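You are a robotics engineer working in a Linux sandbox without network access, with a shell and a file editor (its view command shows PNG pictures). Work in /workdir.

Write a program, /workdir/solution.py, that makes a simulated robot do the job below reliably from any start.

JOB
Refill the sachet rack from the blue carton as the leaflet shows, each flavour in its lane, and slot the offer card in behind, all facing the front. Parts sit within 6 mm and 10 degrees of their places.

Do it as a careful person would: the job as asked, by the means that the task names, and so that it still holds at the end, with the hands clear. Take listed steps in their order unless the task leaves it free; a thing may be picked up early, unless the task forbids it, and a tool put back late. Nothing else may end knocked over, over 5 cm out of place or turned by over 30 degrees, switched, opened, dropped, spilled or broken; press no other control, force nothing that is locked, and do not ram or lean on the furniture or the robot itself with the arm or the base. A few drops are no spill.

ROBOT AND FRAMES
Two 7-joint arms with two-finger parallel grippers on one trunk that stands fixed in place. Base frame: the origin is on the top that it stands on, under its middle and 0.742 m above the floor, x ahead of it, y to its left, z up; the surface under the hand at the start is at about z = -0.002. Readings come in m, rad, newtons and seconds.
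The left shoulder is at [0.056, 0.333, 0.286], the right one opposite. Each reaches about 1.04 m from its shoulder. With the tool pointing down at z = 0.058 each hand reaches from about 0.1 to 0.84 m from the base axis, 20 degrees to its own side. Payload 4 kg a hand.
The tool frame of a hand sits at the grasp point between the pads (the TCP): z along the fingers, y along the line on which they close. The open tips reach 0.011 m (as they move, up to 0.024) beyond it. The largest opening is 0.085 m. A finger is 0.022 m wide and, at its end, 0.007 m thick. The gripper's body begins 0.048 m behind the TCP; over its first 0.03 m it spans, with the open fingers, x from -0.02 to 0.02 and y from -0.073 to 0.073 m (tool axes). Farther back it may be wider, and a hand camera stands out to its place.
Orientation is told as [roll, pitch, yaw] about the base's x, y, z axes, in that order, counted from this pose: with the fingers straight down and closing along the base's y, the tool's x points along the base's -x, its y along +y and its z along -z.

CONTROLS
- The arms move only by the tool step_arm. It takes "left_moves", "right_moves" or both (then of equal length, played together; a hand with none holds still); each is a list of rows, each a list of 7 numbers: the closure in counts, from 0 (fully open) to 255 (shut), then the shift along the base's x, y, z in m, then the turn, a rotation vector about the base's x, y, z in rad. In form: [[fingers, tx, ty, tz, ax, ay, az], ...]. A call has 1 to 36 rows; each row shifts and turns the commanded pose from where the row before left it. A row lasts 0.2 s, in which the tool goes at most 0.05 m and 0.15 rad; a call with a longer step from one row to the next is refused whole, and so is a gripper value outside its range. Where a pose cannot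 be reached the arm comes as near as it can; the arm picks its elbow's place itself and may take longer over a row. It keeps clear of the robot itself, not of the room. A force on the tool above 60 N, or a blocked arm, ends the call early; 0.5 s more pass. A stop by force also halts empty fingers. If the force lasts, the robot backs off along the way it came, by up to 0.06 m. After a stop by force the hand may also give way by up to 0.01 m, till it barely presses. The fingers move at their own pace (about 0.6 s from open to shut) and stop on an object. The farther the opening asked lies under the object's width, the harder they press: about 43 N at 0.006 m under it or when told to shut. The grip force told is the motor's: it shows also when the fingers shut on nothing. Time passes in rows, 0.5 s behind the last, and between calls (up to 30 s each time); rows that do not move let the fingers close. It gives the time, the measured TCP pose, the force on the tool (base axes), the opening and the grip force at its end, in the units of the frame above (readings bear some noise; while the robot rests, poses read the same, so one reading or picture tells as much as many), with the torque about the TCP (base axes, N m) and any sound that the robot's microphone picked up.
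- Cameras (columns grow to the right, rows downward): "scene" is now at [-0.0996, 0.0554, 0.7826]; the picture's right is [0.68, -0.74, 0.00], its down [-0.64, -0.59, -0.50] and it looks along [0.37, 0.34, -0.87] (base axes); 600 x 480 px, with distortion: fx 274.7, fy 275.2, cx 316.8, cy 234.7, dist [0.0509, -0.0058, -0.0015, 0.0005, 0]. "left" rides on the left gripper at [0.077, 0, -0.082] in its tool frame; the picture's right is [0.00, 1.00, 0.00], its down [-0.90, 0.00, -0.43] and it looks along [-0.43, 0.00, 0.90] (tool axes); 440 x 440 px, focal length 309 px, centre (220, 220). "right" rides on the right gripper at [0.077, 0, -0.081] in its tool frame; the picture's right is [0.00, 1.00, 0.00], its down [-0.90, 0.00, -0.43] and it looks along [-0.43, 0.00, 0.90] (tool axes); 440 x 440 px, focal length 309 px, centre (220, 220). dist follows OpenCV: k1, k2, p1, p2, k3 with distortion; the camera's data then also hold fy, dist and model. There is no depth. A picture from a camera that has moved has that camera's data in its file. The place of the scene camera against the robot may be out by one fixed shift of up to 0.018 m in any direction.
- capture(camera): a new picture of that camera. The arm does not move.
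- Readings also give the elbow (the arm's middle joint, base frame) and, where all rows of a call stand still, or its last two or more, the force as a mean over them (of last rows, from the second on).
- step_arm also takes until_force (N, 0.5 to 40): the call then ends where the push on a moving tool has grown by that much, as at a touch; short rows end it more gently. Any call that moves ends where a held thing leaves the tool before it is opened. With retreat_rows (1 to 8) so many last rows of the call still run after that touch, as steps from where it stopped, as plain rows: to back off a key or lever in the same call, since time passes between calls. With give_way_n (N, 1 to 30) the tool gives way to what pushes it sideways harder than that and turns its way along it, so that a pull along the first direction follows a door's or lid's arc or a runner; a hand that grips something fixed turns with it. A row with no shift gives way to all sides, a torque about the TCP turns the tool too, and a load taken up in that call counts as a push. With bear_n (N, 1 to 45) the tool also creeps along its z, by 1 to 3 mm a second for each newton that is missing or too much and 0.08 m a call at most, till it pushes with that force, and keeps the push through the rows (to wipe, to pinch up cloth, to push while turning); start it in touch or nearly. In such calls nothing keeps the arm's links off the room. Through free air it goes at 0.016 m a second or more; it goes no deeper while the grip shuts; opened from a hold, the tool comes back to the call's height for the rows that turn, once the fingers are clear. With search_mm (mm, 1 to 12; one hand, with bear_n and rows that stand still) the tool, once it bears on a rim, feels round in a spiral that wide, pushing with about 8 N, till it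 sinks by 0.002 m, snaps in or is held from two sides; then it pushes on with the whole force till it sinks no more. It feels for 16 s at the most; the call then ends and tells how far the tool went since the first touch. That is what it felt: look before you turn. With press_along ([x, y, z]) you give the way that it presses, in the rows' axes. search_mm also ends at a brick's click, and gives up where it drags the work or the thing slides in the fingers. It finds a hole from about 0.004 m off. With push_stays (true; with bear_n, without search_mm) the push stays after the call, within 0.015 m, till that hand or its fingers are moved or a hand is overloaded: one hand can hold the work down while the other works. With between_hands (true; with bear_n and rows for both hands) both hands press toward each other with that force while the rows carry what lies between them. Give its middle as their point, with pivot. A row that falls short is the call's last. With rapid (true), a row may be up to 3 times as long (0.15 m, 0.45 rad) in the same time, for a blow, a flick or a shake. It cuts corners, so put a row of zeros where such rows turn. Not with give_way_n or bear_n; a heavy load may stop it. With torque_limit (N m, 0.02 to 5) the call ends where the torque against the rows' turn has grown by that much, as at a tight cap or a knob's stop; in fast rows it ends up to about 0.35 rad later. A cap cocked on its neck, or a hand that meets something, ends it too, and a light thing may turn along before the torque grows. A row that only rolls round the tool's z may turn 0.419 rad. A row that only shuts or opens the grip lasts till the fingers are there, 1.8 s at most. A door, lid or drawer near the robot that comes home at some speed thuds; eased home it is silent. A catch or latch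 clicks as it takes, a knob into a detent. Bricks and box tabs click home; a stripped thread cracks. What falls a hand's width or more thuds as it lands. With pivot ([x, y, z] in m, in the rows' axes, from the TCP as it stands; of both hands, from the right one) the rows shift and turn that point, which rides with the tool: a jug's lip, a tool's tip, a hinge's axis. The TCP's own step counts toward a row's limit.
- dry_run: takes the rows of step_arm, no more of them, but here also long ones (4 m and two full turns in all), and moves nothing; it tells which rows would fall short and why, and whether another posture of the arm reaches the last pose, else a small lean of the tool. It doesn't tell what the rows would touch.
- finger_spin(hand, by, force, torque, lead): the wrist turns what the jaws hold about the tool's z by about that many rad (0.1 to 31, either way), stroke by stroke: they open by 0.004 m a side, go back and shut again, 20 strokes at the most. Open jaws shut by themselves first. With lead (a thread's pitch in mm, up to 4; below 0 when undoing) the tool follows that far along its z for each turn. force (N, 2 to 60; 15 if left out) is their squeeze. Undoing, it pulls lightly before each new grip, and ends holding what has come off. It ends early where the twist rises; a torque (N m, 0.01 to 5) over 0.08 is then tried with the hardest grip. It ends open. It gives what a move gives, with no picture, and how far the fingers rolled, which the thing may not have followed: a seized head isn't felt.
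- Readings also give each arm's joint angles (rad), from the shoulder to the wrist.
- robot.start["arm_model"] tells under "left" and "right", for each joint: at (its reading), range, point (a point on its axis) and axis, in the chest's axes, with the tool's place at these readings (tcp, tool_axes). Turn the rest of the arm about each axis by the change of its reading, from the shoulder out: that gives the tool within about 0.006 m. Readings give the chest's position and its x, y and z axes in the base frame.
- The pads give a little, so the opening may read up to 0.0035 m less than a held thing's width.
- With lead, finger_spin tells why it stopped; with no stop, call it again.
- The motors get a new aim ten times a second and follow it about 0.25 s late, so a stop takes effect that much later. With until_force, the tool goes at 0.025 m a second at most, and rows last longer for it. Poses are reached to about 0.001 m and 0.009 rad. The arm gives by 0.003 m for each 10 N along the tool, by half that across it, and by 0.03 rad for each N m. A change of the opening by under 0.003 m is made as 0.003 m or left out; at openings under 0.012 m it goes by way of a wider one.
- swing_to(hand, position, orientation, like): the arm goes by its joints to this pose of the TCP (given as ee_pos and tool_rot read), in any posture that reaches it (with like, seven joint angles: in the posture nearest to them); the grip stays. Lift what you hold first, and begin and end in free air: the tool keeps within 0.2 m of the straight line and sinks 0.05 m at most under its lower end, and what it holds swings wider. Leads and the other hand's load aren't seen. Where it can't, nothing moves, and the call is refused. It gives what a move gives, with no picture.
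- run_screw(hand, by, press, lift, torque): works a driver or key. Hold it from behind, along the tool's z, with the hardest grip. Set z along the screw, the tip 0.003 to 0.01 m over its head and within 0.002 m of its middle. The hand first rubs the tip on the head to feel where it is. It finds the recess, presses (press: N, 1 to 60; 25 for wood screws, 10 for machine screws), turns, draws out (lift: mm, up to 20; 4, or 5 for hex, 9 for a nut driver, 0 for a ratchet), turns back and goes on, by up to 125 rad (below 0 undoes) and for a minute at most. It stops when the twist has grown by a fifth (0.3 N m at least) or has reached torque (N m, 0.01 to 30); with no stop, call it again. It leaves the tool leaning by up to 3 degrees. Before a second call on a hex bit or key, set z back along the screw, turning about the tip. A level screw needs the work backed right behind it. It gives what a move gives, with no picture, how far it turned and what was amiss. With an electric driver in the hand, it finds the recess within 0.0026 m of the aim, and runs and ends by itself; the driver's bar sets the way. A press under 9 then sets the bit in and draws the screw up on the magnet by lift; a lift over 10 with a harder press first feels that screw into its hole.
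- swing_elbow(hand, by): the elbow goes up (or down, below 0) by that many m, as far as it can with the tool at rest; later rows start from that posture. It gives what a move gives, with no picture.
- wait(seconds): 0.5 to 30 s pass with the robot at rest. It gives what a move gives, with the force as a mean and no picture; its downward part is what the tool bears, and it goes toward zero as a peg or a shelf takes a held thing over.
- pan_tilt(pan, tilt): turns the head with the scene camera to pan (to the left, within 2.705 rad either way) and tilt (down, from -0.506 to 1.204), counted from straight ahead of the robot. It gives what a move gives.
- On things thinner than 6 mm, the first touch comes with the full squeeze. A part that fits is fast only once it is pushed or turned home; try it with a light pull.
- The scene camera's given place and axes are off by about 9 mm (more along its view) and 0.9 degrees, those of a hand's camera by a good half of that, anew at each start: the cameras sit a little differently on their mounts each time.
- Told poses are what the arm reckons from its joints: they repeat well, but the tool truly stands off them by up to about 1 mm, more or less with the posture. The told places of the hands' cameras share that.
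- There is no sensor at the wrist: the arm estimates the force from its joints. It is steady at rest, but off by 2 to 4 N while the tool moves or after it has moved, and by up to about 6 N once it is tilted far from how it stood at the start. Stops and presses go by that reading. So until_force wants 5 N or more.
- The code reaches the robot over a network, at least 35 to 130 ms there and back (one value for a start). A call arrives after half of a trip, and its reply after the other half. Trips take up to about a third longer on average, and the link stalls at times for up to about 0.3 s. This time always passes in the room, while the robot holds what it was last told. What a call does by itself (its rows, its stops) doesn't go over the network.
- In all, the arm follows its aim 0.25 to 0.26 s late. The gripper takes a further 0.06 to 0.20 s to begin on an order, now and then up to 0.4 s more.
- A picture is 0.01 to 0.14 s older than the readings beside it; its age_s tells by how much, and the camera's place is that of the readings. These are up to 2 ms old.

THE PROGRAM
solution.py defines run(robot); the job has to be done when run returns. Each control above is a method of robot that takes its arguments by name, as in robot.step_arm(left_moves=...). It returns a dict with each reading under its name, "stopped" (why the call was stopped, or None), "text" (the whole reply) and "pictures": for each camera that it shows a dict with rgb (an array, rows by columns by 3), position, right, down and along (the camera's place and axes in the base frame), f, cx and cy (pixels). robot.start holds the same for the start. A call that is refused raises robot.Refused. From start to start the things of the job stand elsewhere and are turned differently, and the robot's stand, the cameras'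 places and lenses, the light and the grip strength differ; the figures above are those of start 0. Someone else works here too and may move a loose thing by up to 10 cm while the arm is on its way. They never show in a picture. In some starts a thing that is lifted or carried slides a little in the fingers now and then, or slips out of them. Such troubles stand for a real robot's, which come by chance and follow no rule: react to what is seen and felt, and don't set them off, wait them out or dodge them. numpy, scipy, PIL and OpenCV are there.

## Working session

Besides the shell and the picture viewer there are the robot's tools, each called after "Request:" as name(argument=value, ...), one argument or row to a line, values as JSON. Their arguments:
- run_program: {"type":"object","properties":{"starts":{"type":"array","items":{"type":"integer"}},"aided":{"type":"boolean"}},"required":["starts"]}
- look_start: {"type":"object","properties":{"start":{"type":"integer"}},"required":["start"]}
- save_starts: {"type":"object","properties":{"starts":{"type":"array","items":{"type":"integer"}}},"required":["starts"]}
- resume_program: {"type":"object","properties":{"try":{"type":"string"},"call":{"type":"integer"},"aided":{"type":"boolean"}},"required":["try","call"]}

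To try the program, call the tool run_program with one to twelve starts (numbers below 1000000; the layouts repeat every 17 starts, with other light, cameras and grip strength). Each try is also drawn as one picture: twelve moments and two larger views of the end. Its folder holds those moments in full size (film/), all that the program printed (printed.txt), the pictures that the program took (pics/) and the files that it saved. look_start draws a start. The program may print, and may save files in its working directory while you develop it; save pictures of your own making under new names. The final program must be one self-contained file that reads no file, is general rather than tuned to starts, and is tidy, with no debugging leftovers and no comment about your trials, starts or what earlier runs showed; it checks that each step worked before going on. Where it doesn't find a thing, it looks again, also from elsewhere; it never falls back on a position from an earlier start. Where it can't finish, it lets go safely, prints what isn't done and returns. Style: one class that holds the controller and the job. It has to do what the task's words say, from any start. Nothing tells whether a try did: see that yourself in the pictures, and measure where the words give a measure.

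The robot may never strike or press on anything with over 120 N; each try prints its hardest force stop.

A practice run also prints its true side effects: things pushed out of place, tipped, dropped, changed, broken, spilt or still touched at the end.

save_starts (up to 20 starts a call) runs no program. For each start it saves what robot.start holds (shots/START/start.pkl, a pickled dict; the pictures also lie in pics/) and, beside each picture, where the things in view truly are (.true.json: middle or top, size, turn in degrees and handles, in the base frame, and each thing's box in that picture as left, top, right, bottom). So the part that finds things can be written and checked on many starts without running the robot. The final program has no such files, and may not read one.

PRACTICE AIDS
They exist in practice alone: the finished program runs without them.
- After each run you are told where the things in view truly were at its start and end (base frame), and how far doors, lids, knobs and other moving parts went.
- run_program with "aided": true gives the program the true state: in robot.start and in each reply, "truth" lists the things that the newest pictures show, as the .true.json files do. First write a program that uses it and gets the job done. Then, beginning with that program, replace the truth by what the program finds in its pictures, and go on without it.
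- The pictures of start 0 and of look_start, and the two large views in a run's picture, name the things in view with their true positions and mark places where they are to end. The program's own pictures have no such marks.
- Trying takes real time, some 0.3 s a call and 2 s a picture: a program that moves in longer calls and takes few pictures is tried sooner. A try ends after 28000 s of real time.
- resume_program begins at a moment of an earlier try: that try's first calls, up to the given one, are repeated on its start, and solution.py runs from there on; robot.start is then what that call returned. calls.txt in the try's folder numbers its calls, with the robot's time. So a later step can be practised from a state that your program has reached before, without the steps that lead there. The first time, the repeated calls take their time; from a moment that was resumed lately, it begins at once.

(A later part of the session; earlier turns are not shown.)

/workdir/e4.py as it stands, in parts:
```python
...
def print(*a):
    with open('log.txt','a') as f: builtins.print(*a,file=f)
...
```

```bash
cd /workdir; cat > an4.py <<'E'
import re,sys,glob,numpy as np
for d in sys.argv[1:]:
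    L=open(d+'/log.txt').read().split('\n');cur='';prev=None;step=0;out=[]
    for i,l in enumerate(L):
        if l.startswith(('SACHET','CARD')): cur=l;prev=None;step=0
        if l.startswith('EVENT') and 'holder' not in l: out.append((cur,step,l))
        if l.startswith('go'):
            step+=1;e=np.array(re.search(r'err \[([^]]*)',l).group(1).split(),float)
            if abs(e).max()>3 or len(l.split(' q ')[1].split())>2: out.append((cur,step,re.sub(' +',' ',l)[:190]))
        if l.startswith('    '):
            v=np.array(re.search(r'\[([^]]*)',l).group(1).split(),float);t=int(re.search(r'tilt (\d+)',l).group(1))
            if prev is not None and (abs(v-prev).max()>3.5 or t>2): out.append((cur,step,prev.tolist(),v.tolist(),t,L[i-1].split(' w ')[-1][:12]))
            prev=v
    print(d)
    for o in out: print('  ',*o)
E
python3 an4.py runs/005_start{0,1,2,3,4,5,6,7,8,9,10,11}
```

```text
runs/005_start0
   SACHET 0 5 [-0.5, -0.1, -48.0] [-0.5, -0.1, 0.5] 0 0.0132 11.4 
   SACHET 0 8 [-2.2, 0.8, -0.5] [-2.8, 1.6, -7.5] 0 0.0132 11.3 
   SACHET 0 9 go 24.4 err [-0.9 0.2 6.3] [0.0, 0.002] 0.003 F [2.1, 1.1, 0.8] w 0.0137 12.1 q -0.738 2.145 stopped in row 8 (left hand): the force on the tool changed by as much as was asked; the commande
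   SACHET 0 11 [-1.6, 1.4, -6.8] [-1.9, 2.2, -0.5] 0 0.0247 0.1 q
   SACHET 1 5 [-0.2, 0.6, -48.0] [0.4, -0.2, 0.5] 0 0.0132 11.1 
   SACHET 2 5 [0.4, -0.2, -48.0] [-0.2, 0.6, 0.5] 1 0.0137 11.0 
   SACHET 3 5 [-0.3, 0.4, -48.0] [-0.3, 0.4, 0.5] 0 0.0137 11.3 
   SACHET 3 9 go 92.7 err [0.6 1. 0. ] [0.004, -0.003] -0.003 F [3.3, 1.5, 3.5] w 0.0132 10.8 q 0.021 -0.522 stopped in row 8 (left hand): the force on the tool changed by as much as was asked; the comman
   SACHET 4 5 [0.5, -0.0, -48.0] [0.5, -0.0, -0.5] 0 0.0132 11.8 
   SACHET 4 7 [1.3, 0.6, -0.5] [1.0, -0.5, -5.5] 0 0.0132 11.4 
   SACHET 4 9 go 111.2 err [ 0.9 -0. 4.9] [-0.002, -0.003] -0.0 F [0.7, 0.1, -0.4] w 0.0132 11.0 q -0.052 -0.723 stopped in row 8 (left hand): the force on the tool changed by as much as was asked; the co
   SACHET 4 11 [0.9, -0.4, -5.4] [0.4, 0.3, -0.5] 0 0.0247 0.1 q
   SACHET 5 5 [-0.5, 0.0, -48.0] [-0.5, 0.0, -0.5] 1 0.0132 11.7 
   SACHET 5 9 go 132.2 err [-0.6 -0.1 0.6] [0.0, 0.002] -0.002 F [3.1, -1.5, 0.2] w 0.0132 11.1 q -0.182 -0.981 stopped in row 8 (left hand): the force on the tool changed by as much as was asked; the com
   SACHET 6 5 [-0.1, 0.9, -48.0] [-0.1, 0.9, -0.5] 0 0.0132 11.3 
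   SACHET 6 9 go 152.7 err [ 0.4 -0.1 0.8] [0.0, -0.002] 0.006 F [2.1, 0.2, 2.1] w 0.0132 11.1 q 0.187 -0.335 stopped in row 8 (left hand): the force on the tool changed by as much as was asked; the comma
   SACHET 7 5 [-0.4, 0.2, -48.0] [-0.4, 0.2, 0.5] 0 0.0132 11.4 
   SACHET 7 9 go 172.0 err [-0.7 -0.1 0. ] [-0.002, -0.002] -0.001 F [1.1, 3.3, 0.1] w 0.0132 11.0 q 0.164 -0.513 stopped in row 8 (left hand): the force on the tool changed by as much as was asked; the c
   SACHET 8 5 [-0.3, 0.4, -48.0] [-0.3, 0.4, 0.5] 0 0.0132 11.4 
   CARD 10 go 213.5 err [ 0.3 -0.3 19.5] [-0.002, 0.0] 0.002 F [-0.9, 1.5, 1.4] w 0.0029 37.3 q -0.045 -0.909 stopped in row 7 (left hand): the force on the tool changed by as much as was asked; the co
runs/005_start1
   SACHET 0 5 [0.1, -0.0, -48.0] [0.1, -0.0, -0.5] 0 0.014 7.9 q 
   SACHET 1 5 [0.6, 0.0, -48.0] [-0.9, 0.1, -0.5] 0 0.014 7.8 q 
   SACHET 1 9 go 49.2 err [-0.3 2.3 0.3] [0.0, -0.002] 0.002 F [0.4, -1.0, 4.0] w 0.014 7.6 q -0.614 2.616 stopped in row 8 (left hand): the force on the tool changed by as much as was asked; the commande
   SACHET 2 5 [0.2, -0.1, -48.0] [-0.5, 0.7, -0.5] 0 0.014 8.2 q 
   SACHET 3 5 [0.2, 0.3, -48.0] [-0.5, 1.0, 0.5] 1 0.014 7.5 q 
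   SACHET 4 5 [-0.5, 0.3, -48.0] [0.3, 1.0, -0.5] 1 0.014 9.1 q 
   SACHET 4 9 go 114.0 err [ 0.4 -0.5 -0.6] [-0.002, 0.0] -0.003 F [2.5, 0.0, 1.4] w 0.014 8.0 q -0.037 -0.23 stopped in row 8 (left hand): the force on the tool changed by as much as was asked; the comma
   SACHET 5 5 [0.1, -0.4, -48.0] [-0.6, 0.3, -0.5] 0 0.014 7.4 q 
   SACHET 6 5 [-0.1, 0.0, -48.0] [0.7, 0.7, 0.5] 1 0.014 8.1 q 
   SACHET 7 5 [-0.2, 0.1, -48.0] [-0.2, 0.1, 0.5] 1 0.014 7.6 q 
   SACHET 8 5 [-0.2, -0.3, -48.0] [-0.1, 1.1, -1.5] 0 0.0136 8.7 q
   SACHET 8 9 go 192.1 err [ 1.1 0. 13.4] [0.003, -0.002] 0.009 F [1.7, 0.3, 1.3] w 0.0136 8.3 q -0.185 -0.04 
   SACHET 8 9 [0.3, 1.0, -0.5] [0.3, 1.0, 13.5] 0 0.0136 8.3 q
   SACHET 8 10 go 193.1 err [ 1. 0. 13.4] [0.003, -0.002] -0.0 F [2.0, 0.5, 1.8] w 0.0252 0.0 q -0.18 -0.031 
   SACHET 8 10 [0.3, 1.0, 13.5] [1.0, 0.3, -0.5] 0 0.0252 0.0 q
   SACHET 8 11 go 194.9 err [ 1. -0.3 14.5] [0.004, 0.002] 0.001 F [1.8, -1.2, -0.6] w 0.0252 0.0 q -0.115 0.019 
   CARD 1 go 196.1 err [ 1.1 -0.5 13.7] [0.0, 0.001] -0.0 F [2.6, -1.9, 1.2] w 0.0252 0.1 q -0.298 -0.166 
   CARD 2 go 198.1 err [ 1.1 -0.4 13.1] [0.002, 0.002] 0.002 F [0.9, -0.3, 1.6] w 0.0252 0.0 q -0.564 -0.613 
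   CARD 3 go 198.9 err [ 1.3 -0.3 13.2] [0.003, -0.002] 0.002 F [0.9, -0.4, 1.7] w 0.0252 0.1 q -0.562 -0.611 
   CARD 4 go 200.4 err [ 1.2 0. 13.3] [0.002, -0.002] 0.002 F [0.0, 0.7, -0.1] w 0.0252 0.0 q -0.719 -0.606 
   CARD 5 go 201.6 err [ 1. 0.1 13.5] [0.0, -0.001] 0.002 F [0.1, 0.3, -0.3] w 0.0028 17.9 q -0.723 -0.606 
   CARD 6 go 202.8 err [ 0.9 0.3 13.8] [0.002, -0.001] 0.002 F [3.2, 0.3, -2.2] w 0.0028 18.0 q -0.621 -0.663 
   CARD 7 go 204.5 err [ 0.8 -0.1 13.6] [0.003, -0.002] 0.002 F [0.5, -0.8, -1.3] w 0.0028 17.5 q -0.487 -0.894 
   CARD 8 go 207.4 err [ 0.5 -0.5 14.5] [0.003, 0.0] 0.006 F [1.2, 0.0, 1.0] w 0.0028 17.5 q -0.374 -0.487 
   CARD 9 go 209.4 err [ 1.2 0.3 14.3] [0.003, -0.002] 0.006 F [1.0, 0.7, 0.1] w 0.0028 17.9 q -0.368 -0.494 
   CARD 10 go 212.9 err [ 1. -0.5 33.6] [0.002, -0.002] 0.004 F [1.6, 0.2, 0.3] w 0.0032 17.3 q -0.37 -0.52 stopped in row 7 (left hand): the force on the tool changed by as much as was asked; the comm
   CARD 10 [0.3, 1.1, 1.0] [1.4, -0.6, -13.6] 0 0.0032 17.3 
   CARD 12 [1.4, 0.8, -13.6] [1.0, 1.8, 0.0] 1 0.018 0.0 q 
runs/005_start2
   SACHET 0 5 [0.1, -0.1, -48.0] [0.9, 0.5, -0.5] 1 0.0137 6.5 q
   SACHET 1 5 [-0.5, -1.0, -48.0] [-0.1, 1.7, -0.5] 1 0.0137 6.6 q
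   SACHET 1 9 go 47.5 err [ 1.1 -0.3 -0.4] [-0.002, 0.0] 0.003 F [0.9, -1.2, 3.5] w 0.0137 6.2 q -0.824 1.997 stopped in row 8 (left hand): the force on the tool changed by as much as was asked; the comma
   SACHET 2 5 [-0.1, 0.2, -48.0] [-0.1, 0.2, 0.5] 0 0.0137 6.6 q
   SACHET 3 5 [-0.9, 0.5, -48.0] [-0.3, -0.3, -0.5] 1 0.0137 6.8 q
   SACHET 4 5 [-0.7, 0.3, -48.0] [-0.7, 0.3, 0.5] 0 0.0137 6.7 q
   SACHET 5 5 [0.3, 0.5, -48.0] [0.9, -0.4, 0.5] 0 0.0137 7.5 q
   SACHET 6 5 [-0.9, -0.5, -48.0] [-1.5, 0.4, -0.5] 0 0.0137 6.4 q
   SACHET 7 5 [0.1, -0.2, -48.0] [-0.5, 0.6, -0.5] 0 0.0137 6.2 q
   SACHET 8 5 [-0.5, -0.2, -48.0] [-0.5, -0.2, -0.5] 0 0.0137 6.6 q
   CARD 10 go 209.2 err [ 0.7 1.2 17.8] [-0.002, 0.005] -0.003 F [0.5, -1.0, 1.2] w 0.0029 21.2 q -0.403 -0.97 stopped in row 7 (left hand): the force on the tool changed by as much as was asked; the c
runs/005_start3
   SACHET 0 1 go 7.9 err [-34.2 4. 6.3] [0.0, 0.002] 0.262 F [0.3, -0.4, -1.3] w 0.0296 0.1 q 0.096 -0.588 
   SACHET 0 2 go 9.3 err [-34. 3.5 8.3] [0.002, 0.003] 0.262 F [1.5, -0.3, 0.3] w 0.0296 0.1 q 0.201 -0.536 
   SACHET 0 3 go 10.9 err [-29.8 3.5 30. ] [0.014, 0.019] 0.262 F [-2.4, -0.7, 23.8] w 0.0328 3.7 q 0.194 -0.52 
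   SACHET 0 4 go 12.1 err [-31.3 3.9 16.9] [0.01, 0.009] 0.262 F [2.1, 0.4, 12.7] w 0.0115 0.6 q 0.192 -0.517 
   SACHET 0 5 go 13.5 err [-34.9 3.6 6.6] [0.0, 0.003] 0.262 F [0.8, -0.9, -2.2] w 0.0112 0.1 q 0.197 -0.531 
   SACHET 0 5 [-1.0, -0.6, -50.0] [-0.5, 0.3, -70.5] 0 0.0112 0.1 q
   SACHET 0 6 go 14.9 err [-34.9 3.9 -37. ] [0.002, 0.005] 0.262 F [0.7, -1.9, 1.4] w 0.0112 0.1 q 0.206 -0.586 
   SACHET 0 6 [-0.5, 0.3, -70.5] [-0.5, 0.3, -209.5] 0 0.0112 0.1 q
   SACHET 0 7 go 20.0 err [-35.3 4.2 -37.6] [-0.002, 0.0] 0.262 F [1.2, 0.6, 0.2] w 0.0112 0.2 q -0.272 2.251 
   SACHET 0 7 [-0.5, 0.3, -209.5] [141.6, -5.0, -209.5] 0 0.0112 0.2 q
   SACHET 0 8 go 21.0 err [-35.4 4.4 -37.9] [0.003, 0.003] 0.263 F [0.6, -0.8, -0.1] w 0.0112 0.0 q -0.264 2.224 
   SACHET 0 8 [141.6, -5.0, -209.5] [141.6, -5.0, -135.5] 0 0.0112 0.0 q
   SACHET 0 8 EVENT lost
   SACHET 0 9 go 22.4 err [-36. 4.9 -36.9] [0.002, 0.003] 0.263 F [1.3, -0.6, -1.0] w 0.0112 0.2 q -0.279 2.251 
   SACHET 1 1 go 27.4 err [-34.8 4.8 -37.1] [0.005, 0.0] 0.267 F [-0.5, -2.2, -1.3] w 0.0304 0.1 q 0.415 -0.255 
   SACHET 1 2 go 28.3 err [-35.3 4.7 -36.6] [0.005, 0.002] 0.263 F [0.4, 0.5, 0.9] w 0.0304 0.1 q 0.393 -0.227 
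   SACHET 1 3 go 29.8 err [-28.7 8.1 28.3] [0.016, 0.023] 0.262 F [1.5, 0.3, 1.9] w 0.0317 0.4 q 0.375 -0.213 stopped in row 5 (left hand): the force on the tool passed its limit at 61 N (the readings are
   SACHET 1 4 go 30.8 err [ 1.1 -0.9 8.2] [0.028, 0.026] -0.002 F [-0.1, 0.2, 12.3] w 0.0131 0.0 q 0.36 -0.241 [('stops so far', '1, the hardest at 61 N')]
   SACHET 1 4 EVENT moved 30.8 blue refill carton [0.66, 0.54, 0.025] -148.0 [0.668, 0.541, 0.025] -147.0
   SACHET 1 5 go 32.7 err [-0.6 -0.1 -1.8] [0.019, 0.023] -0.002 F [1.4, 0.2, -0.6] w 0.0109 0.0 q 0.379 -0.271 [('stops so far', '1, the hardest at 61 N')]
   SACHET 1 5 [-1.3, 1.6, -49.0] [-8.2, 6.1, -69.5] 0 0.0109 0.0 q
   SACHET 1 6 go 34.0 err [-0.9 -0.4 -1.7] [0.012, 0.021] -0.002 F [1.5, 0.6, -1.7] w 0.0109 0.0 q 0.391 -0.326 [('stops so far', '1, the hardest at 61 N')]
   SACHET 1 6 [-8.2, 6.1, -69.5] [-8.2, 6.1, -209.5] 0 0.0109 0.0 q
   SACHET 1 7 go 39.4 err [ 0.5 0.4 -1.6] [0.014, 0.017] 0.002 F [0.8, 1.3, -1.1] w 0.0109 0.1 q -0.34 2.374 [('stops so far', '1, the hardest at 61 N')]
   SACHET 1 7 [-8.2, 6.1, -209.5] [228.8, -49.6, -209.5] 0 0.0109 0.1 q
   SACHET 1 8 go 40.4 err [-0.1 0.8 -2.2] [0.014, 0.019] 0.005 F [2.6, -0.7, -0.3] w 0.0109 0.1 q -0.29 2.363 [('stops so far', '1, the hardest at 61 N')]
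   SACHET 1 8 [228.8, -49.6, -209.5] [228.8, -49.6, -135.5] 0 0.0109 0.1 q
   SACHET 1 8 EVENT lost
   SACHET 1 9 go 41.8 err [ 0. 0.9 -1.8] [0.012, 0.018] 0.005 F [0.9, 0.8, -1.6] w 0.0109 0.1 q -0.3 2.386 [('stops so far', '1, the hardest at 61 N')]
   SACHET 2 1 go 46.8 err [ 0. 1.3 -1.5] [0.014, 0.021] 0.006 F [1.2, -1.3, -0.7] w 0.0296 0.1 q 0.312 -0.094 [('stops so far', '1, the hardest at 61 N')]
   SACHET 2 2 go 47.8 err [ 0.2 0.7 -0.3] [0.014, 0.021] 0.002 F [0.3, -1.1, -0.6] w 0.0296 0.1 q 0.309 -0.042 [('stops so far', '1, the hardest at 61 N')]
   SACHET 2 3 go 49.4 err [ 0.1 0.2 -0.9] [0.014, 0.021] 0.001 F [0.6, -0.6, 0.0] w 0.0296 0.0 q 0.33 0.002 [('stops so far', '1, the hardest at 61 N')]
   SACHET 2 4 go 50.5 err [ 0.1 0.1 -0.8] [0.014, 0.021] 0.001 F [0.5, -0.7, 0.0] w 0.0136 8.2 q 0.33 0.002 [('stops so far', '1, the hardest at 61 N')]
   SACHET 2 5 go 51.9 err [-0.4 0.9 -0.8] [0.014, 0.021] 0.001 F [2.6, 0.1, 0.6] w 0.0136 8.6 q 0.333 -0.024 [('stops so far', '1, the hardest at 61 N')]
   SACHET 2 5 [0.2, -0.4, -47.0] [0.2, -0.4, 0.5] 0 0.0136 8.6 q
   SACHET 2 6 go 53.7 err [ -1.1 0.7 -30.5] [0.014, 0.022] -0.0 F [0.4, -0.7, -0.9] w 0.0136 8.8 q 0.314 -0.127 [('stops so far', '1, the hardest at 61 N')]
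   SACHET 2 6 [0.2, -0.4, 0.5] [1.0, -1.0, -29.5] 0 0.0136 8.8 q
   SACHET 2 7 go 59.0 err [ -1.9 1.1 -30.8] [0.016, 0.028] -0.002 F [2.3, 0.3, -1.0] w 0.0136 9.3 q -0.339 2.264 [('stops so far', '1, the hardest at 61 N')]
   SACHET 2 8 go 60.0 err [ -1.1 1.4 -31. ] [0.014, 0.023] -0.0 F [1.5, 0.9, -0.7] w 0.0136 9.3 q -0.335 2.22 [('stops so far', '1, the hardest at 61 N')]
   SACHET 2 9 go 62.5 err [-1.7 1.4 -1.3] [0.016, 0.024] 0.002 F [1.3, 0.4, -0.8] w 0.0136 8.8 q -0.328 2.187 stopped in row 6 (left hand): the force on the tool changed by as much as was asked; the comma
   SACHET 2 9 [0.8, 2.6, -29.5] [0.4, 1.1, 1.8] 1 0.0136 8.8 q
   SACHET 2 10 go 63.5 err [ 0.1 -0.1 0.1] [0.016, 0.024] 0.0 F [1.3, 0.5, -0.4] w 0.0253 0.0 q -0.328 2.187 [('stops so far', '1, the hardest at 61 N')]
   SACHET 2 11 go 65.1 err [-0.5 0.3 0.5] [0.014, 0.023] 0.0 F [2.5, -0.1, -0.5] w 0.0253 0.1 q -0.346 2.248 [('stops so far', '1, the hardest at 61 N')]
   SACHET 3 1 go 70.2 err [-1.4 -0.8 0.8] [0.012, 0.021] -0.0 F [1.8, -0.3, 2.1] w 0.0304 0.0 q 0.295 -0.175 [('stops so far', '1, the hardest at 61 N')]
   SACHET 3 2 go 71.6 err [-1.7 -0.6 0.3] [0.012, 0.021] -0.001 F [1.3, 0.4, -1.2] w 0.0304 0.1 q 0.295 -0.11 [('stops so far', '1, the hardest at 61 N')]
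   SACHET 3 3 go 73.2 err [-1. -0.1 0.3] [0.012, 0.021] -0.001 F [1.5, -1.0, 0.9] w 0.0304 0.1 q 0.318 -0.068 [('stops so far', '1, the hardest at 61 N')]
   SACHET 3 4 go 75.0 err [-1.1 -0.3 0.4] [0.012, 0.021] -0.001 F [1.5, -1.3, 0.5] w 0.0141 8.5 q 0.318 -0.068 [('stops so far', '1, the hardest at 61 N')]
   SACHET 3 5 go 76.5 err [-1. -0.6 0.6] [0.012, 0.021] -0.001 F [1.2, -1.0, -1.7] w 0.0141 8.5 q 0.319 -0.094 [('stops so far', '1, the hardest at 61 N')]
   SACHET 3 5 [0.2, 0.1, -47.0] [0.2, 0.1, 0.5] 0 0.0141 8.5 q
   SACHET 3 6 go 78.0 err [ -1.6 -0.2 -39.1] [0.019, 0.026] -0.0 F [1.1, -0.5, -1.4] w 0.0141 8.8 q 0.344 -0.188 [('stops so far', '1, the hardest at 61 N')]
   SACHET 3 6 [0.2, 0.1, 0.5] [1.1, -0.5, -39.5] 1 0.0141 8.8 q
   SACHET 3 7 go 80.9 err [ -2.8 -0. -39. ] [0.014, 0.023] -0.0 F [1.2, -0.7, -1.4] w 0.0141 9.2 q 0.438 -0.321 [('stops so far', '1, the hardest at 61 N')]
   SACHET 3 8 go 82.1 err [ -2. 0.5 -39.3] [0.016, 0.023] -0.0 F [1.2, -2.0, -1.1] w 0.0141 8.0 q 0.405 -0.267 [('stops so far', '1, the hardest at 61 N')]
   SACHET 3 9 go 84.3 err [-1.8 -0.8 0.4] [0.016, 0.023] -0.0 F [0.4, 0.0, 0.2] w 0.0141 8.4 q 0.387 -0.25 stopped in row 5 (left hand): the force on the tool changed by as much as was asked; the commande
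   SACHET 3 9 [0.6, -1.7, -39.5] [-0.6, -0.4, 0.1] 0 0.0141 8.4 q
   SACHET 3 10 go 85.5 err [ 0.1 0. -0.1] [0.016, 0.023] 0.0 F [0.5, 0.0, 0.1] w 0.0253 0.0 q 0.387 -0.25 [('stops so far', '1, the hardest at 61 N')]
   SACHET 3 11 go 87.0 err [-0. 0.4 0.4] [0.016, 0.024] 0.0 F [2.2, 0.7, -1.2] w 0.0253 0.0 q 0.422 -0.321 [('stops so far', '1, the hardest at 61 N')]
   SACHET 4 1 go 89.2 err [ 0.2 1. -0.1] [0.018, 0.026] 0.006 F [0.5, -0.8, -0.2] w 0.0304 0.1 q 0.351 -0.012 [('stops so far', '1, the hardest at 61 N')]
   SACHET 4 2 go 90.2 err [0.1 0.7 0.6] [0.019, 0.028] 0.006 F [1.5, 0.3, -0.2] w 0.0304 0.1 q 0.346 0.035 [('stops so far', '1, the hardest at 61 N')]
   SACHET 4 3 go 91.8 err [ 0.4 0.4 -1.2] [0.019, 0.028] 0.006 F [1.8, -0.7, 0.7] w 0.0304 0.0 q 0.361 0.079 [('stops so far', '1, the hardest at 61 N')]
   SACHET 4 4 go 93.5 err [0.4 0.4 0.3] [0.017, 0.028] -0.003 F [1.6, -0.3, 0.3] w 0.0141 9.1 q 0.36 0.087 [('stops so far', '1, the hardest at 61 N')]
   SACHET 4 5 go 94.9 err [-0.4 0.6 -0.6] [0.018, 0.026] -0.003 F [0.6, -0.6, -0.8] w 0.0141 8.3 q 0.363 0.059 [('stops so far', '1, the hardest at 61 N')]
   SACHET 4 5 [0.7, -0.1, -47.0] [1.5, -0.6, -0.5] 0 0.0141 8.3 q
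   SACHET 4 6 go 96.5 err [ -0.6 0.3 -19.6] [0.019, 0.026] 0.005 F [0.3, -0.4, -2.2] w 0.0141 9.0 q 0.375 -0.073 [('stops so far', '1, the hardest at 61 N')]
   SACHET 4 6 [1.5, -0.6, -0.5] [1.5, -0.6, -19.5] 0 0.0141 9.0 q
   SACHET 4 7 go 99.9 err [ -0.7 -0.1 -18.9] [0.019, 0.026] 0.001 F [1.9, 1.2, -1.6] w 0.0141 8.6 q 0.529 -0.483 [('stops so far', '1, the hardest at 61 N')]
   SACHET 4 8 go 101.1 err [ 0.2 0.3 -19.4] [0.021, 0.028] -0.0 F [2.0, -0.3, 0.0] w 0.0141 8.3 q 0.552 -0.386 [('stops so far', '1, the hardest at 61 N')]
   SACHET 4 9 go 104.0 err [ 0.2 -0.5 -0.4] [0.019, 0.028] -0.0 F [1.0, -0.2, 0.7] w 0.0141 8.7 q 0.511 -0.319 stopped in row 7 (left hand): the force on the tool changed by as much as was asked; the comm
   SACHET 4 9 [0.6, 0.7, -19.5] [1.1, 0.9, 0.9] 1 0.0141 8.7 q
   SACHET 4 10 go 105.2 err [-0.9 0.8 0.3] [0.019, 0.028] 0.0 F [1.4, 0.0, 1.4] w 0.0253 0.0 q 0.513 -0.318 [('stops so far', '1, the hardest at 61 N')]
   SACHET 4 11 go 106.8 err [-0.1 0.9 0.9] [0.021, 0.028] 0.0 F [1.1, 0.9, -0.4] w 0.0253 0.0 q 0.55 -0.457 [('stops so far', '1, the hardest at 61 N')]
< truncated lines 136-277 >
   SACHET 1 6 [0.2, -1.1, 1.5] [0.2, -1.1, -2.5] 0 0.0136 7.9 q
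   SACHET 1 7 [0.2, -1.1, -2.5] [2.0, 1.5, -8.5] 0 0.0136 8.1 q
   SACHET 1 9 go 47.0 err [0.3 1.1 8.4] [0.0, -0.002] 0.002 F [1.3, -3.4, 1.4] w 0.0136 8.4 q -0.459 2.26 stopped in row 8 (left hand): the force on the tool changed by as much as was asked; the commanded
   SACHET 1 11 [1.0, 0.9, -7.9] [2.0, 1.5, 0.5] 0 0.0252 0.0 q
   SACHET 2 5 [-0.2, 0.5, -47.0] [-0.1, -2.4, 0.5] 1 0.0136 8.5 q
   SACHET 2 7 [0.6, -3.0, 0.5] [-1.6, 2.8, -2.5] 0 0.0136 8.2 q
   SACHET 2 9 go 70.8 err [-2.3 0.6 2.6] [-0.005, -0.004] 0.0 F [2.1, -0.8, 2.1] w 0.0136 7.8 q -0.396 2.093 stopped in row 8 (left hand): the force on the tool changed by as much as was asked; the comman
   SACHET 3 5 [-0.2, 0.1, -47.0] [-0.2, 0.1, 0.5] 0 0.0136 8.2 q
   SACHET 4 5 [0.5, 0.2, -47.0] [0.5, 0.2, -0.5] 0 0.0136 8.2 q
   SACHET 4 7 [-0.2, 0.8, -0.5] [-0.5, -0.0, -6.5] 0 0.0136 8.7 q
   SACHET 4 9 go 111.2 err [2.4 0.2 5.8] [-0.004, -0.004] -0.005 F [1.8, -3.2, 0.8] w 0.0136 8.7 q 0.058 -0.62 stopped in row 8 (left hand): the force on the tool changed by as much as was asked; the comm
   SACHET 4 11 [1.4, -1.6, -5.3] [-0.5, -0.0, 0.5] 0 0.0252 0.1 q
   SACHET 5 5 [0.6, 0.1, -47.0] [0.6, -1.3, 0.5] 1 0.0136 8.4 q
   SACHET 5 9 go 131.7 err [-1.2 -0.1 0. ] [-0.002, -0.007] 0.006 F [0.9, -1.7, 3.3] w 0.0136 8.1 q -0.115 -0.899 stopped in row 8 (left hand): the force on the tool changed by as much as was asked; the c
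   SACHET 6 5 [-0.6, 0.3, -47.0] [-0.6, -1.1, 0.5] 1 0.0136 8.2 q
   SACHET 7 5 [-0.5, 0.2, -47.0] [0.2, -0.5, 0.5] 1 0.0136 8.0 q
   SACHET 8 5 [0.2, -0.1, -47.0] [-0.5, -0.8, 0.5] 0 0.0136 8.6 q
   SACHET 8 9 go 186.2 err [ 0.6 0.3 21.6] [-0.002, -0.005] -0.0 F [2.8, -2.8, 0.8] w 0.0136 8.4 q -0.185 -0.684 
   SACHET 8 9 [-0.4, -0.6, 0.5] [-0.4, -0.6, 22.5] 1 0.0136 8.4 q
   SACHET 8 10 go 187.2 err [ 0.5 0.3 21.6] [-0.002, -0.005] -0.0 F [2.7, -2.8, 1.2] w 0.0252 0.0 q -0.185 -0.684 
   SACHET 8 10 [-0.4, -0.6, 22.5] [-1.1, 0.1, 0.5] 0 0.0252 0.0 q
   SACHET 8 11 go 188.9 err [ 0.3 0.8 22.2] [0.0, -0.003] -0.0 F [1.0, -2.5, 0.1] w 0.0252 0.1 q -0.126 -0.625 
   CARD 1 go 190.1 err [ 0.3 0.7 21.7] [-0.004, -0.003] -0.0 F [1.4, -2.8, 0.5] w 0.0252 0.0 q -0.349 -0.852 
   CARD 2 go 192.6 err [ 0.7 0.2 22.6] [-0.005, -0.005] -0.007 F [-0.3, -2.1, 1.5] w 0.0252 0.0 q -0.719 -1.323 
   CARD 3 go 193.3 err [ 0.7 0.2 22.6] [-0.005, -0.005] -0.007 F [-0.4, -1.9, 1.5] w 0.0252 0.0 q -0.719 -1.321 
   CARD 4 go 194.9 err [ 0.2 0.6 22.6] [-0.005, -0.005] -0.005 F [0.5, -3.5, 0.6] w 0.0252 0.1 q -0.92 -1.295 
   CARD 5 go 195.9 err [ 0.1 0.7 22.6] [-0.007, -0.005] -0.004 F [0.3, -3.4, 0.5] w 0.0028 37.7 q -0.922 -1.297 
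   CARD 6 go 197.2 err [ 0.5 0.3 22.9] [-0.005, -0.005] -0.007 F [-1.3, -0.8, 1.5] w 0.0028 37.9 q -0.777 -1.314 
   CARD 7 go 198.9 err [ 0.4 0.5 22.9] [-0.005, -0.005] -0.007 F [0.5, -2.2, 0.3] w 0.0028 37.8 q -0.586 -1.375 
   CARD 8 go 201.8 err [-0.8 0.5 22.5] [0.002, -0.002] -0.0 F [0.2, -2.3, 0.1] w 0.0028 38.1 q -0.351 -0.86 
   CARD 8 [-0.5, -0.7, -0.0] [0.8, -1.1, -6.0] 0 0.0028 38.1 
   CARD 9 go 203.9 err [ 0.3 0.4 22.6] [0.002, -0.003] -0.0 F [0.7, -3.0, 1.0] w 0.0028 37.6 q -0.347 -0.866 
   CARD 10 go 207.1 err [ 0.9 0.1 49.6] [0.002, -0.003] 0.002 F [1.6, -3.6, 3.2] w 0.0028 37.3 q -0.346 -0.885 stopped in row 7 (left hand): the force on the tool changed by as much as was asked; the c
   CARD 10 [-0.6, -1.2, -7.0] [0.9, -1.0, -29.6] 0 0.0028 37.3 
   CARD 12 [0.8, 1.9, -29.6] [0.1, 2.4, 0.0] 1 0.018 0.1 q 
runs/005_start7
   SACHET 0 5 [1.0, 1.1, -48.0] [0.7, -0.3, 0.5] 1 0.0132 10.7 
   SACHET 0 7 [1.6, 0.3, -0.5] [-2.2, -0.2, -0.5] 0 0.0132 10.3 
   SACHET 0 9 go 23.4 err [ 0. -1.3 4.3] [0.002, -0.003] -0.001 F [-0.5, 1.0, 1.0] w 0.0132 10.1 q -1.012 1.901 stopped in row 8 (left hand): the force on the tool changed by as much as was asked; the com
   SACHET 0 9 [-2.2, -0.2, -0.5] [-0.2, 0.8, -4.8] 1 0.0132 10.1 
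   SACHET 0 11 [-0.2, 0.8, -4.8] [-1.8, 1.1, -0.5] 0 0.0244 0.2 q
   SACHET 1 5 [0.2, -0.1, -48.0] [1.1, 0.4, -0.5] 0 0.0132 10.6 
   SACHET 1 7 [1.1, 0.4, 0.5] [-2.4, -0.9, -6.5] 0 0.0132 10.6 
   SACHET 1 9 go 47.7 err [ 0.1 -1.6 6. ] [-0.002, 0.002] 0.003 F [-0.5, 1.0, 0.7] w 0.0132 10.5 q -0.843 1.937 stopped in row 8 (left hand): the force on the tool changed by as much as was asked; the com
   SACHET 1 11 [-1.5, 0.8, -6.5] [-2.9, -0.0, -0.5] 0 0.0256 0.0 q
   SACHET 2 5 [0.2, 0.2, -48.0] [-0.4, 1.1, 0.5] 1 0.0132 9.5 q
   SACHET 2 7 [0.5, 1.6, 0.5] [-3.1, -0.7, 0.5] 1 0.0132 9.0 q
   SACHET 3 5 [-0.0, 0.2, -48.0] [0.8, 0.7, -0.5] 0 0.0132 9.3 q
   SACHET 4 5 [-0.2, 1.1, -48.0] [0.4, 0.3, -0.5] 0 0.0132 10.7 
   SACHET 4 9 go 112.7 err [-0.1 -1.8 0.2] [-0.003, -0.004] 0.007 F [-0.5, 1.8, 2.5] w 0.0132 10.7 q -0.457 -0.983 stopped in row 8 (left hand): the force on the tool changed by as much as was asked; the 
   SACHET 5 5 [0.4, 0.6, -48.0] [0.1, -0.7, -0.5] 0 0.0132 10.9 
   SACHET 5 9 go 133.5 err [-1. 0.6 0.8] [-0.002, -0.003] -0.003 F [-1.6, -0.6, 1.4] w 0.0132 10.1 q -0.712 -1.21 stopped in row 8 (left hand): the force on the tool changed by as much as was asked; the c
   SACHET 6 5 [-0.7, 0.3, -48.0] [0.1, 0.8, -0.5] 0 0.0132 8.9 q
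   SACHET 7 5 [0.7, 0.3, -48.0] [0.7, 0.3, 0.5] 0 0.0132 10.2 
   SACHET 8 5 [0.0, -0.2, -48.0] [0.4, 1.2, -0.5] 1 0.0128 10.8 
   SACHET 8 9 go 193.9 err [ 1.8 1.4 20.5] [0.0, 0.0] 0.001 F [-1.2, 0.7, -0.1] w 0.0128 11.0 q -0.778 -0.855 
   SACHET 8 9 [0.2, 1.4, -0.5] [-0.7, 1.0, 21.5] 1 0.0128 11.0 
   SACHET 8 10 go 194.8 err [ 1.8 1.4 20.5] [0.0, 0.0] 0.001 F [-1.2, 0.7, 0.3] w 0.0256 0.0 q -0.777 -0.855 
   SACHET 8 10 [-0.7, 1.0, 21.5] [0.6, 0.5, -0.5] 0 0.0256 0.0 q
   SACHET 8 11 go 196.6 err [ 1.6 1.7 21. ] [0.002, 0.002] 0.001 F [-2.4, 0.0, 0.9] w 0.0256 0.1 q -0.469 -0.658 
   CARD 1 go 197.9 err [ 1.9 1.3 21.3] [-0.002, 0.002] 0.001 F [-0.2, 1.9, 0.5] w 0.0252 0.1 q -0.684 -0.885 
   CARD 2 go 199.6 err [ 1.5 1.8 20.7] [-0.002, 0.007] 0.004 F [0.4, 0.4, 0.8] w 0.0256 0.1 q -0.768 -0.829 
   CARD 3 go 201.1 err [ 0.8 1.1 20.8] [0.0, 0.0] 0.003 F [0.3, 0.5, 0.2] w 0.0252 0.0 q -0.766 -0.827 
   CARD 4 go 202.6 err [ 1.3 1.1 21.3] [0.0, -0.001] 0.003 F [-1.0, 0.5, 0.2] w 0.0252 0.1 q -0.939 -0.754 
   CARD 5 go 203.8 err [ 1.1 1.1 21.2] [-0.003, -0.002] 0.004 F [-1.0, 0.9, -0.5] w 0.0027 34.9 q -0.941 -0.756 
   CARD 6 go 205.0 err [ 1.7 1.2 21.8] [0.0, 0.0] 0.004 F [-1.7, 0.6, -1.7] w 0.0027 34.9 q -0.82 -0.806 
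   CARD 7 go 206.6 err [ 1.3 1.4 21.9] [0.0, -0.002] 0.004 F [0.7, 0.4, -0.7] w 0.0027 35.0 q -0.639 -0.916 
   CARD 8 go 208.8 err [ 2. 1.5 21. ] [-0.003, -0.004] -0.002 F [-0.7, 0.6, -0.1] w 0.0027 35.0 q -0.731 -1.068 
   CARD 9 go 210.0 err [ 1.9 1. 20.7] [-0.002, -0.002] -0.002 F [-1.6, 0.7, 0.2] w 0.0027 34.4 q -0.714 -1.077 
   CARD 10 go 213.4 err [ 2.2 0.6 41.1] [-0.002, -0.004] -0.002 F [-1.5, -0.4, 1.8] w 0.0027 34.6 q -0.705 -1.127 stopped in row 7 (left hand): the force on the tool changed by as much as was asked; th
   CARD 10 [-0.1, 1.1, -1.0] [2.3, -0.1, -21.1] 0 0.0027 34.6 
   CARD 12 [2.3, -2.3, -21.1] [0.8, -0.6, 0.0] 1 0.018 0.1 q 
runs/005_start8
   SACHET 0 5 [-0.0, 0.3, -48.0] [0.6, -0.5, -0.5] 0 0.0137 8.8 q
   SACHET 1 5 [-0.2, -0.3, -48.0] [-0.2, -0.3, 0.5] 0 0.0137 9.3 q
   SACHET 1 7 go 44.0 err [-0.6 3.1 -0.3] [0.0, 0.004] 0.003 F [-0.4, -0.2, -1.1] w 0.0137 9.9 q -0.738 2.819 
   SACHET 1 7 [0.4, -1.1, 0.5] [1.5, 2.6, -0.5] 1 0.0137 9.9 q
   SACHET 1 9 go 48.8 err [-0.5 2.7 -0.3] [0.0, 0.004] 0.005 F [-0.4, -1.3, -0.4] w 0.0137 9.5 q -0.82 2.513 stopped in row 8 (left hand): the force on the tool changed by as much as was asked; the comman
   SACHET 2 5 [-0.5, -0.3, -48.0] [-0.5, -0.3, -0.5] 0 0.0137 9.4 q
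   SACHET 2 9 go 72.5 err [-0.5 -0.3 51.4] [0.002, 0.004] -0.004 F [-2.0, -3.0, -0.2] w 0.0137 9.2 q -0.579 2.772 stopped in row 4 (left hand): the force on the tool changed by as much as was asked; the c
   SACHET 2 9 [-2.4, 0.0, -0.5] [-2.7, 0.5, -0.9] 3 0.0137 9.2 q
   SACHET 2 10 [-2.7, 0.5, -0.9] [7.6, 0.7, -11.9] 17 0.0252 0.1 q
   SACHET 2 11 [7.6, 0.7, -11.9] [7.0, 0.7, 39.5] 17 0.0252 0.1 q
   SACHET 3 5 [-0.6, -0.3, -48.0] [-0.6, -0.3, -0.5] 0 0.0137 9.4 q
   SACHET 4 5 [-1.0, 0.5, -48.0] [-0.4, -0.3, -0.5] 0 0.0137 9.3 q
   SACHET 5 5 [0.1, 0.3, -48.0] [0.1, 0.3, -0.5] 0 0.0137 10.0 
   SACHET 6 5 [-1.4, -0.1, -48.0] [-2.0, 0.7, 0.5] 1 0.0137 9.7 q
   SACHET 7 5 [-0.3, -0.3, -48.0] [-0.3, -0.3, -0.5] 1 0.0137 9.8 q
   SACHET 8 5 [-0.2, -0.3, -48.0] [0.6, 0.3, 0.5] 1 0.0137 9.2 q
   CARD 10 go 219.0 err [ 0.2 -0.7 19. ] [0.0, 0.007] 0.002 F [-1.2, -0.4, 0.4] w 0.0027 30.2 q -0.66 -0.576 stopped in row 7 (left hand): the force on the tool changed by as much as was asked; the com
runs/005_start9
   SACHET 0 5 [0.9, 0.5, -48.0] [0.9, 0.5, -0.5] 0 0.0141 5.9 q
   SACHET 1 5 [0.3, -0.5, -48.0] [-0.5, -1.0, -0.5] 1 0.0141 6.3 q
   SACHET 1 7 [-0.5, -1.0, -1.5] [-1.1, 2.9, -1.5] 1 0.0141 6.7 q
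   SACHET 1 9 go 48.5 err [-1.6 1.3 -0.5] [0.0, -0.003] -0.0 F [-0.8, 0.1, 0.9] w 0.0141 6.6 q -0.637 2.676 stopped in row 8 (left hand): the force on the tool changed by as much as was asked; the command
   SACHET 2 5 [-0.1, 0.2, -48.0] [-0.3, -1.1, 0.5] 1 0.0141 6.4 q
   SACHET 3 5 [0.5, 0.2, -48.0] [-0.3, -0.3, 0.5] 1 0.0141 6.6 q
   SACHET 4 5 [-0.7, 0.3, -48.0] [-0.1, -0.6, -1.5] 1 0.0141 6.6 q
   SACHET 4 9 go 115.9 err [0.6 2.4 0.9] [0.002, 0.0] 0.0 F [-1.1, 0.4, 1.6] w 0.0141 6.2 q -0.073 -0.197 stopped in row 8 (left hand): the force on the tool changed by as much as was asked; the commanded
   SACHET 5 5 [0.3, 0.5, -48.0] [0.3, 0.5, -0.5] 0 0.0141 6.4 q
   SACHET 6 5 [-0.9, -0.5, -48.0] [-1.5, 0.4, -0.5] 0 0.0141 6.7 q
   SACHET 7 5 [0.1, -0.2, -48.0] [0.1, -0.2, -0.5] 0 0.0141 6.4 q
   SACHET 8 5 [0.1, -1.1, -48.0] [0.3, 0.3, -0.5] 0 0.0141 6.4 q
   SACHET 8 9 go 194.9 err [ 0.5 -0.2 23.9] [0.002, -0.004] -0.004 F [-1.4, -0.6, -1.5] w 0.0141 6.2 q -0.419 0.141 
   SACHET 8 9 [0.2, 1.2, -0.5] [-0.6, 0.5, 23.5] 0 0.0141 6.2 q
   SACHET 8 10 go 195.9 err [ 0.5 -0.1 24. ] [0.002, -0.002] -0.004 F [-1.3, -0.7, -1.2] w 0.0256 0.0 q -0.415 0.14 
   SACHET 8 10 [-0.6, 0.5, 23.5] [-0.6, 0.5, -0.5] 0 0.0256 0.0 q
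   SACHET 8 11 go 197.8 err [ 0.4 -0.1 23.7] [0.0, 0.0] -0.004 F [-1.2, 0.4, -0.3] w 0.0256 0.2 q -0.279 0.246 
   CARD 1 go 199.1 err [ 0.1 -0.4 24.2] [-0.002, 0.0] -0.004 F [-1.9, 0.5, 0.4] w 0.0256 0.1 q -0.386 0.113 
   CARD 2 go 202.8 err [ 0.3 0. 23.8] [0.004, 0.003] 0.0 F [-0.2, -0.6, 0.5] w 0.0256 0.0 q -0.459 -0.976 
   CARD 3 go 203.6 err [ 0.3 0.1 23.8] [0.005, -0.004] -0.002 F [-0.3, -1.0, 0.7] w 0.0256 0.1 q -0.452 -0.97 
   CARD 4 go 208.4 err [-0. 0.1 24. ] [0.002, -0.002] -0.002 F [-1.6, -0.2, 0.3] w 0.0256 0.1 q 0.178 -2.192 
   CARD 5 go 210.4 err [-0.1 -0.9 23.6] [0.002, -0.002] -0.002 F [-1.9, 0.5, 1.0] w 0.0032 17.3 q 0.176 -2.192 
   CARD 6 go 211.6 err [ 0.6 -0.6 23.8] [0.002, -0.004] -0.002 F [-0.2, -0.1, -0.3] w 0.0027 16.9 q 0.154 -2.199 
   CARD 7 go 213.3 err [-0.1 -0.7 24.1] [0.004, -0.004] -0.002 F [-0.5, -0.2, -0.1] w 0.0027 17.5 q 0.113 -2.204 
   CARD 8 go 215.3 err [-0.2 -0.6 23.4] [0.003, -0.002] 0.0 F [-2.8, -0.7, 0.1] w 0.0027 17.0 q 0.901 -1.466 
   CARD 9 go 216.7 err [-0.2 -0.7 23. ] [0.005, 0.0] 0.002 F [-1.3, -0.6, 0.2] w 0.0027 17.1 q 1.009 -1.433 
   CARD 10 go 220.2 err [ 0.2 -0.6 43.5] [0.005, 0.0] 0.002 F [-0.4, 0.2, 0.4] w 0.0027 16.7 q 1.105 -1.47 stopped in row 7 (left hand): the force on the tool changed by as much as was asked; the comma
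   CARD 10 [0.5, 0.3, -1.0] [0.1, -0.3, -23.5] 0 0.0027 16.7 
   CARD 12 [0.9, 1.8, -23.5] [1.3, 2.4, 0.0] 1 0.0181 0.0 q
runs/005_start10
   SACHET 0 5 [-0.6, -0.1, -48.0] [-0.1, 0.7, -1.5] 0 0.0133 9.0 q
   SACHET 1 5 [0.2, 0.3, -48.0] [-0.1, 1.7, 0.5] 1 0.0133 8.8 q
   SACHET 1 7 [-0.1, 1.7, 0.5] [-0.4, -2.2, -0.5] 1 0.0133 9.3 q
   SACHET 2 5 [-0.7, 0.1, -48.0] [-0.4, 2.3, -0.5] 1 0.0133 9.6 q
   SACHET 2 7 go 68.4 err [-0.3 -3.8 -1.2] [0.0, 0.002] 0.008 F [0.0, 0.9, -1.1] w 0.0133 8.9 q -1.302 2.32 
   SACHET 2 7 [0.1, 3.2, 0.5] [-2.3, -3.8, -0.5] 1 0.0133 8.9 q
   SACHET 2 8 go 69.4 err [-0.1 -4.3 -1.3] [0.002, 0.002] 0.006 F [-1.6, 1.6, 0.2] w 0.0133 9.1 q -1.208 2.164 
   SACHET 2 9 go 72.7 err [ 0.5 -3.2 -0.7] [-0.002, -0.002] -0.0 F [-1.2, 1.8, 4.3] w 0.0133 8.1 q -1.077 2.009 
   SACHET 2 10 go 74.1 err [ 0.1 -3.1 -0.7] [-0.004, -0.002] -0.001 F [-2.0, -0.6, 1.1] w 0.0247 0.0 q -1.079 2.012 
   SACHET 2 11 go 75.4 err [-0.4 -3.4 -1.6] [-0.004, -0.002] -0.001 F [0.4, -0.4, -1.7] w 0.0247 0.1 q -1.246 2.234 
   SACHET 3 5 [0.2, 0.1, -48.0] [1.3, 1.7, 0.5] 1 0.0133 9.7 q
   SACHET 3 9 go 95.2 err [-0.3 -1.5 -1.5] [-0.002, 0.0] 0.002 F [-1.1, 0.3, 1.1] w 0.0133 9.1 q -0.25 -0.471 stopped in row 8 (left hand): the force on the tool changed by as much as was asked; the comma
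   SACHET 4 5 [0.1, -0.9, -48.0] [0.4, 1.3, -0.5] 1 0.0133 9.3 q
   SACHET 4 9 go 114.8 err [-0.6 -0.9 0.4] [-0.002, 0.0] -0.002 F [-1.1, 0.5, 1.8] w 0.0133 9.4 q -0.297 -0.545 stopped in row 8 (left hand): the force on the tool changed by as much as was asked; the com
   SACHET 5 5 [0.1, -1.2, -48.0] [-0.7, -0.6, -0.5] 1 0.0133 9.2 q
   SACHET 6 5 [0.1, -0.7, -48.0] [0.6, 0.1, 0.5] 0 0.0133 8.6 q
   SACHET 7 5 [0.1, -1.0, -48.0] [0.1, -1.0, -0.5] 1 0.0133 9.1 q
   SACHET 8 5 [0.3, 0.8, -48.0] [-0.8, -0.9, 0.5] 1 0.0133 9.2 q
   CARD 10 go 213.3 err [ 0.1 1.7 17.8] [0.002, 0.002] 0.007 F [1.0, -0.2, -1.1] w 0.0029 29.7 q -0.442 -0.744 stopped in row 8 (left hand): the force on the tool changed by as much as was asked; the c
runs/005_start11
   SACHET 0 5 [-0.1, -0.7, -47.0] [-1.5, -0.9, 0.5] 0 0.0137 7.1 q
   SACHET 1 5 [-0.3, -0.4, -47.0] [0.3, 0.4, 0.5] 0 0.0137 6.7 q
   SACHET 1 9 go 47.1 err [-0.5 0.4 -0.3] [0.002, 0.003] 0.0 F [1.6, -0.7, 0.0] w 0.0137 6.1 q -0.452 2.262 stopped in row 8 (left hand): the force on the tool changed by as much as was asked; the command
   SACHET 2 5 [0.3, -0.7, -47.0] [-0.5, -0.0, 0.5] 0 0.0137 6.9 q
   SACHET 3 5 [-0.4, -0.2, -47.0] [-1.2, 0.4, 0.5] 2 0.0137 7.6 q
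   SACHET 4 5 [0.2, -0.5, -47.0] [0.9, 0.3, 0.5] 1 0.0137 6.2 q
   SACHET 5 5 [-0.2, -0.6, -47.0] [-0.2, -0.6, 0.5] 0 0.0137 6.7 q
   SACHET 6 5 [0.3, -0.7, -47.0] [0.9, 0.1, 0.5] 0 0.0137 7.2 q
   SACHET 7 5 [-0.9, -0.1, -47.0] [-0.2, -0.8, 0.5] 0 0.0137 6.9 q
   SACHET 7 9 go 170.0 err [-0.6 -0.6 -0.8] [-0.002, -0.002] 0.0 F [-0.8, 2.6, 0.6] w 0.0137 6.9 q 0.175 -0.382 stopped in row 8 (left hand): the force on the tool changed by as much as was asked; the com
   SACHET 8 5 [-0.2, -0.6, -47.0] [-0.2, -0.6, 0.5] 0 0.0137 7.3 q
   SACHET 8 9 go 189.8 err [-0.4 0. -0.4] [-0.003, 0.0] 0.002 F [-0.5, 0.6, 1.4] w 0.0137 6.9 q 0.031 -0.654 stopped in row 8 (left hand): the force on the tool changed by as much as was asked; the comman
   CARD 10 go 210.5 err [ 0.4 -0.3 19.5] [0.0, 0.0] -0.004 F [-1.0, -0.2, 0.2] w 0.0027 31.4 q -0.049 -0.806 stopped in row 7 (left hand): the force on the tool changed by as much as was asked; the com
```

```bash
cd /workdir && grep -H EVENT runs/005_start*/log.txt | cut -c10-150; for s in "4 2" "5 5"; do set -- $s; echo start $1; grep -A17 "SACHET $2" runs/005_start$1/log.txt | tail -12 | sed 's/err.* w / /; s/ q .*//; s/sea salt cracker sachet//'; done; grep -h "stopped in" runs/005_start0/log.txt | head -1 | sed 's/.*stopped in/stopped in/'; grep -h "limit at" runs/005_start3/log.txt | head -1 | sed 's/.*stopped in/stopped in/'
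```

```text
start1/log.txt:EVENT moved 201.6 card holder [0.115, 0.195, 0.011] -123.0 [0.117, 0.194, 0.011] -123.0
start11/log.txt:EVENT moved 200.4 card holder [0.09, 0.171, 0.007] -160.0 [0.091, 0.169, 0.007] -160.0
start3/log.txt:EVENT lost
start3/log.txt:EVENT moved 30.8 blue refill carton [0.66, 0.54, 0.025] -148.0 [0.668, 0.541, 0.025] -147.0
start3/log.txt:EVENT lost
start3/log.txt:EVENT moved 195.2 card holder [0.187, 0.184, 0.009] -168.0 [0.188, 0.18, 0.009] -168.0
start4/log.txt:EVENT lost
start5/log.txt:EVENT lost
start5/log.txt:EVENT moved 203.8 card holder [0.089, 0.162, 0.009] -111.0 [0.091, 0.161, 0.009] -111.0
start8/log.txt:EVENT moved 207.7 card holder [0.138, 0.15, 0.01] -137.0 [0.14, 0.148, 0.01] -137.0
start 4
go 59.9  0.0112 0.2
      [ -0.8   0.1 -70.6] -179.9 tilt 1 [0.076, 0.017, 0.123]
go 61.4  0.0112 0.2
      [   0.    -0.5 -210.5] -179.9 tilt 0 [0.076, 0.017, 0.123]
go 66.5  0.0112 0.0
     corn cracker sachet [  85.5    2.2 -144.5] -180.0 tilt 0 [0.076, 0.017, 0.123]
go 67.4  0.0112 0.0
     corn cracker sachet [ 85.5   2.2 -70.5] -180.0 tilt 0 [0.076, 0.017, 0.123]
EVENT lost
     corn cracker sachet [ 85.5   2.2 -70.5] -180.0 tilt 0 [0.076, 0.017, 0.123]
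     corn cracker sachet [ 85.5   2.2 -70.5] -180.0 tilt 0 [0.076, 0.017, 0.123]
go 68.7  0.0112 0.1
start 5
go 126.7  0.0135 9.7
      [ 0.1 -2.2 -0.5] 0.0 tilt 2 [0.076, 0.017, 0.123]
go 128.0  0.0135 9.5
      [ 0.4 -4.4 -5.5] 0.0 tilt 0 [0.076, 0.017, 0.123]
go 130.3  0.0109 0.1
     corn cracker sachet [ -40.    49.3 -145.1] -0.6 tilt 0 [0.076, 0.017, 0.123]
go 131.5  0.0109 0.0
      [  1.   44.1 -50.5] 0.0 tilt 0 [0.076, 0.017, 0.123]
EVENT lost
      [  1.   44.1 -50.5] 0.0 tilt 0 [0.076, 0.017, 0.123]
      [  1.   44.1 -50.5] 0.0 tilt 0 [0.076, 0.017, 0.123]
go 132.9  0.0109 0.1
stopped in row 8 (left hand): the force on the tool changed by as much as was asked; the commanded pose now lies on the row's line, as far along as the tool got 
stopped in row 5 (left hand): the force on the tool passed its limit at 61 N (the readings are from after the stop); the commanded pose is now the measured one [('stops so far', '1, the hardest at 61 N')]
```

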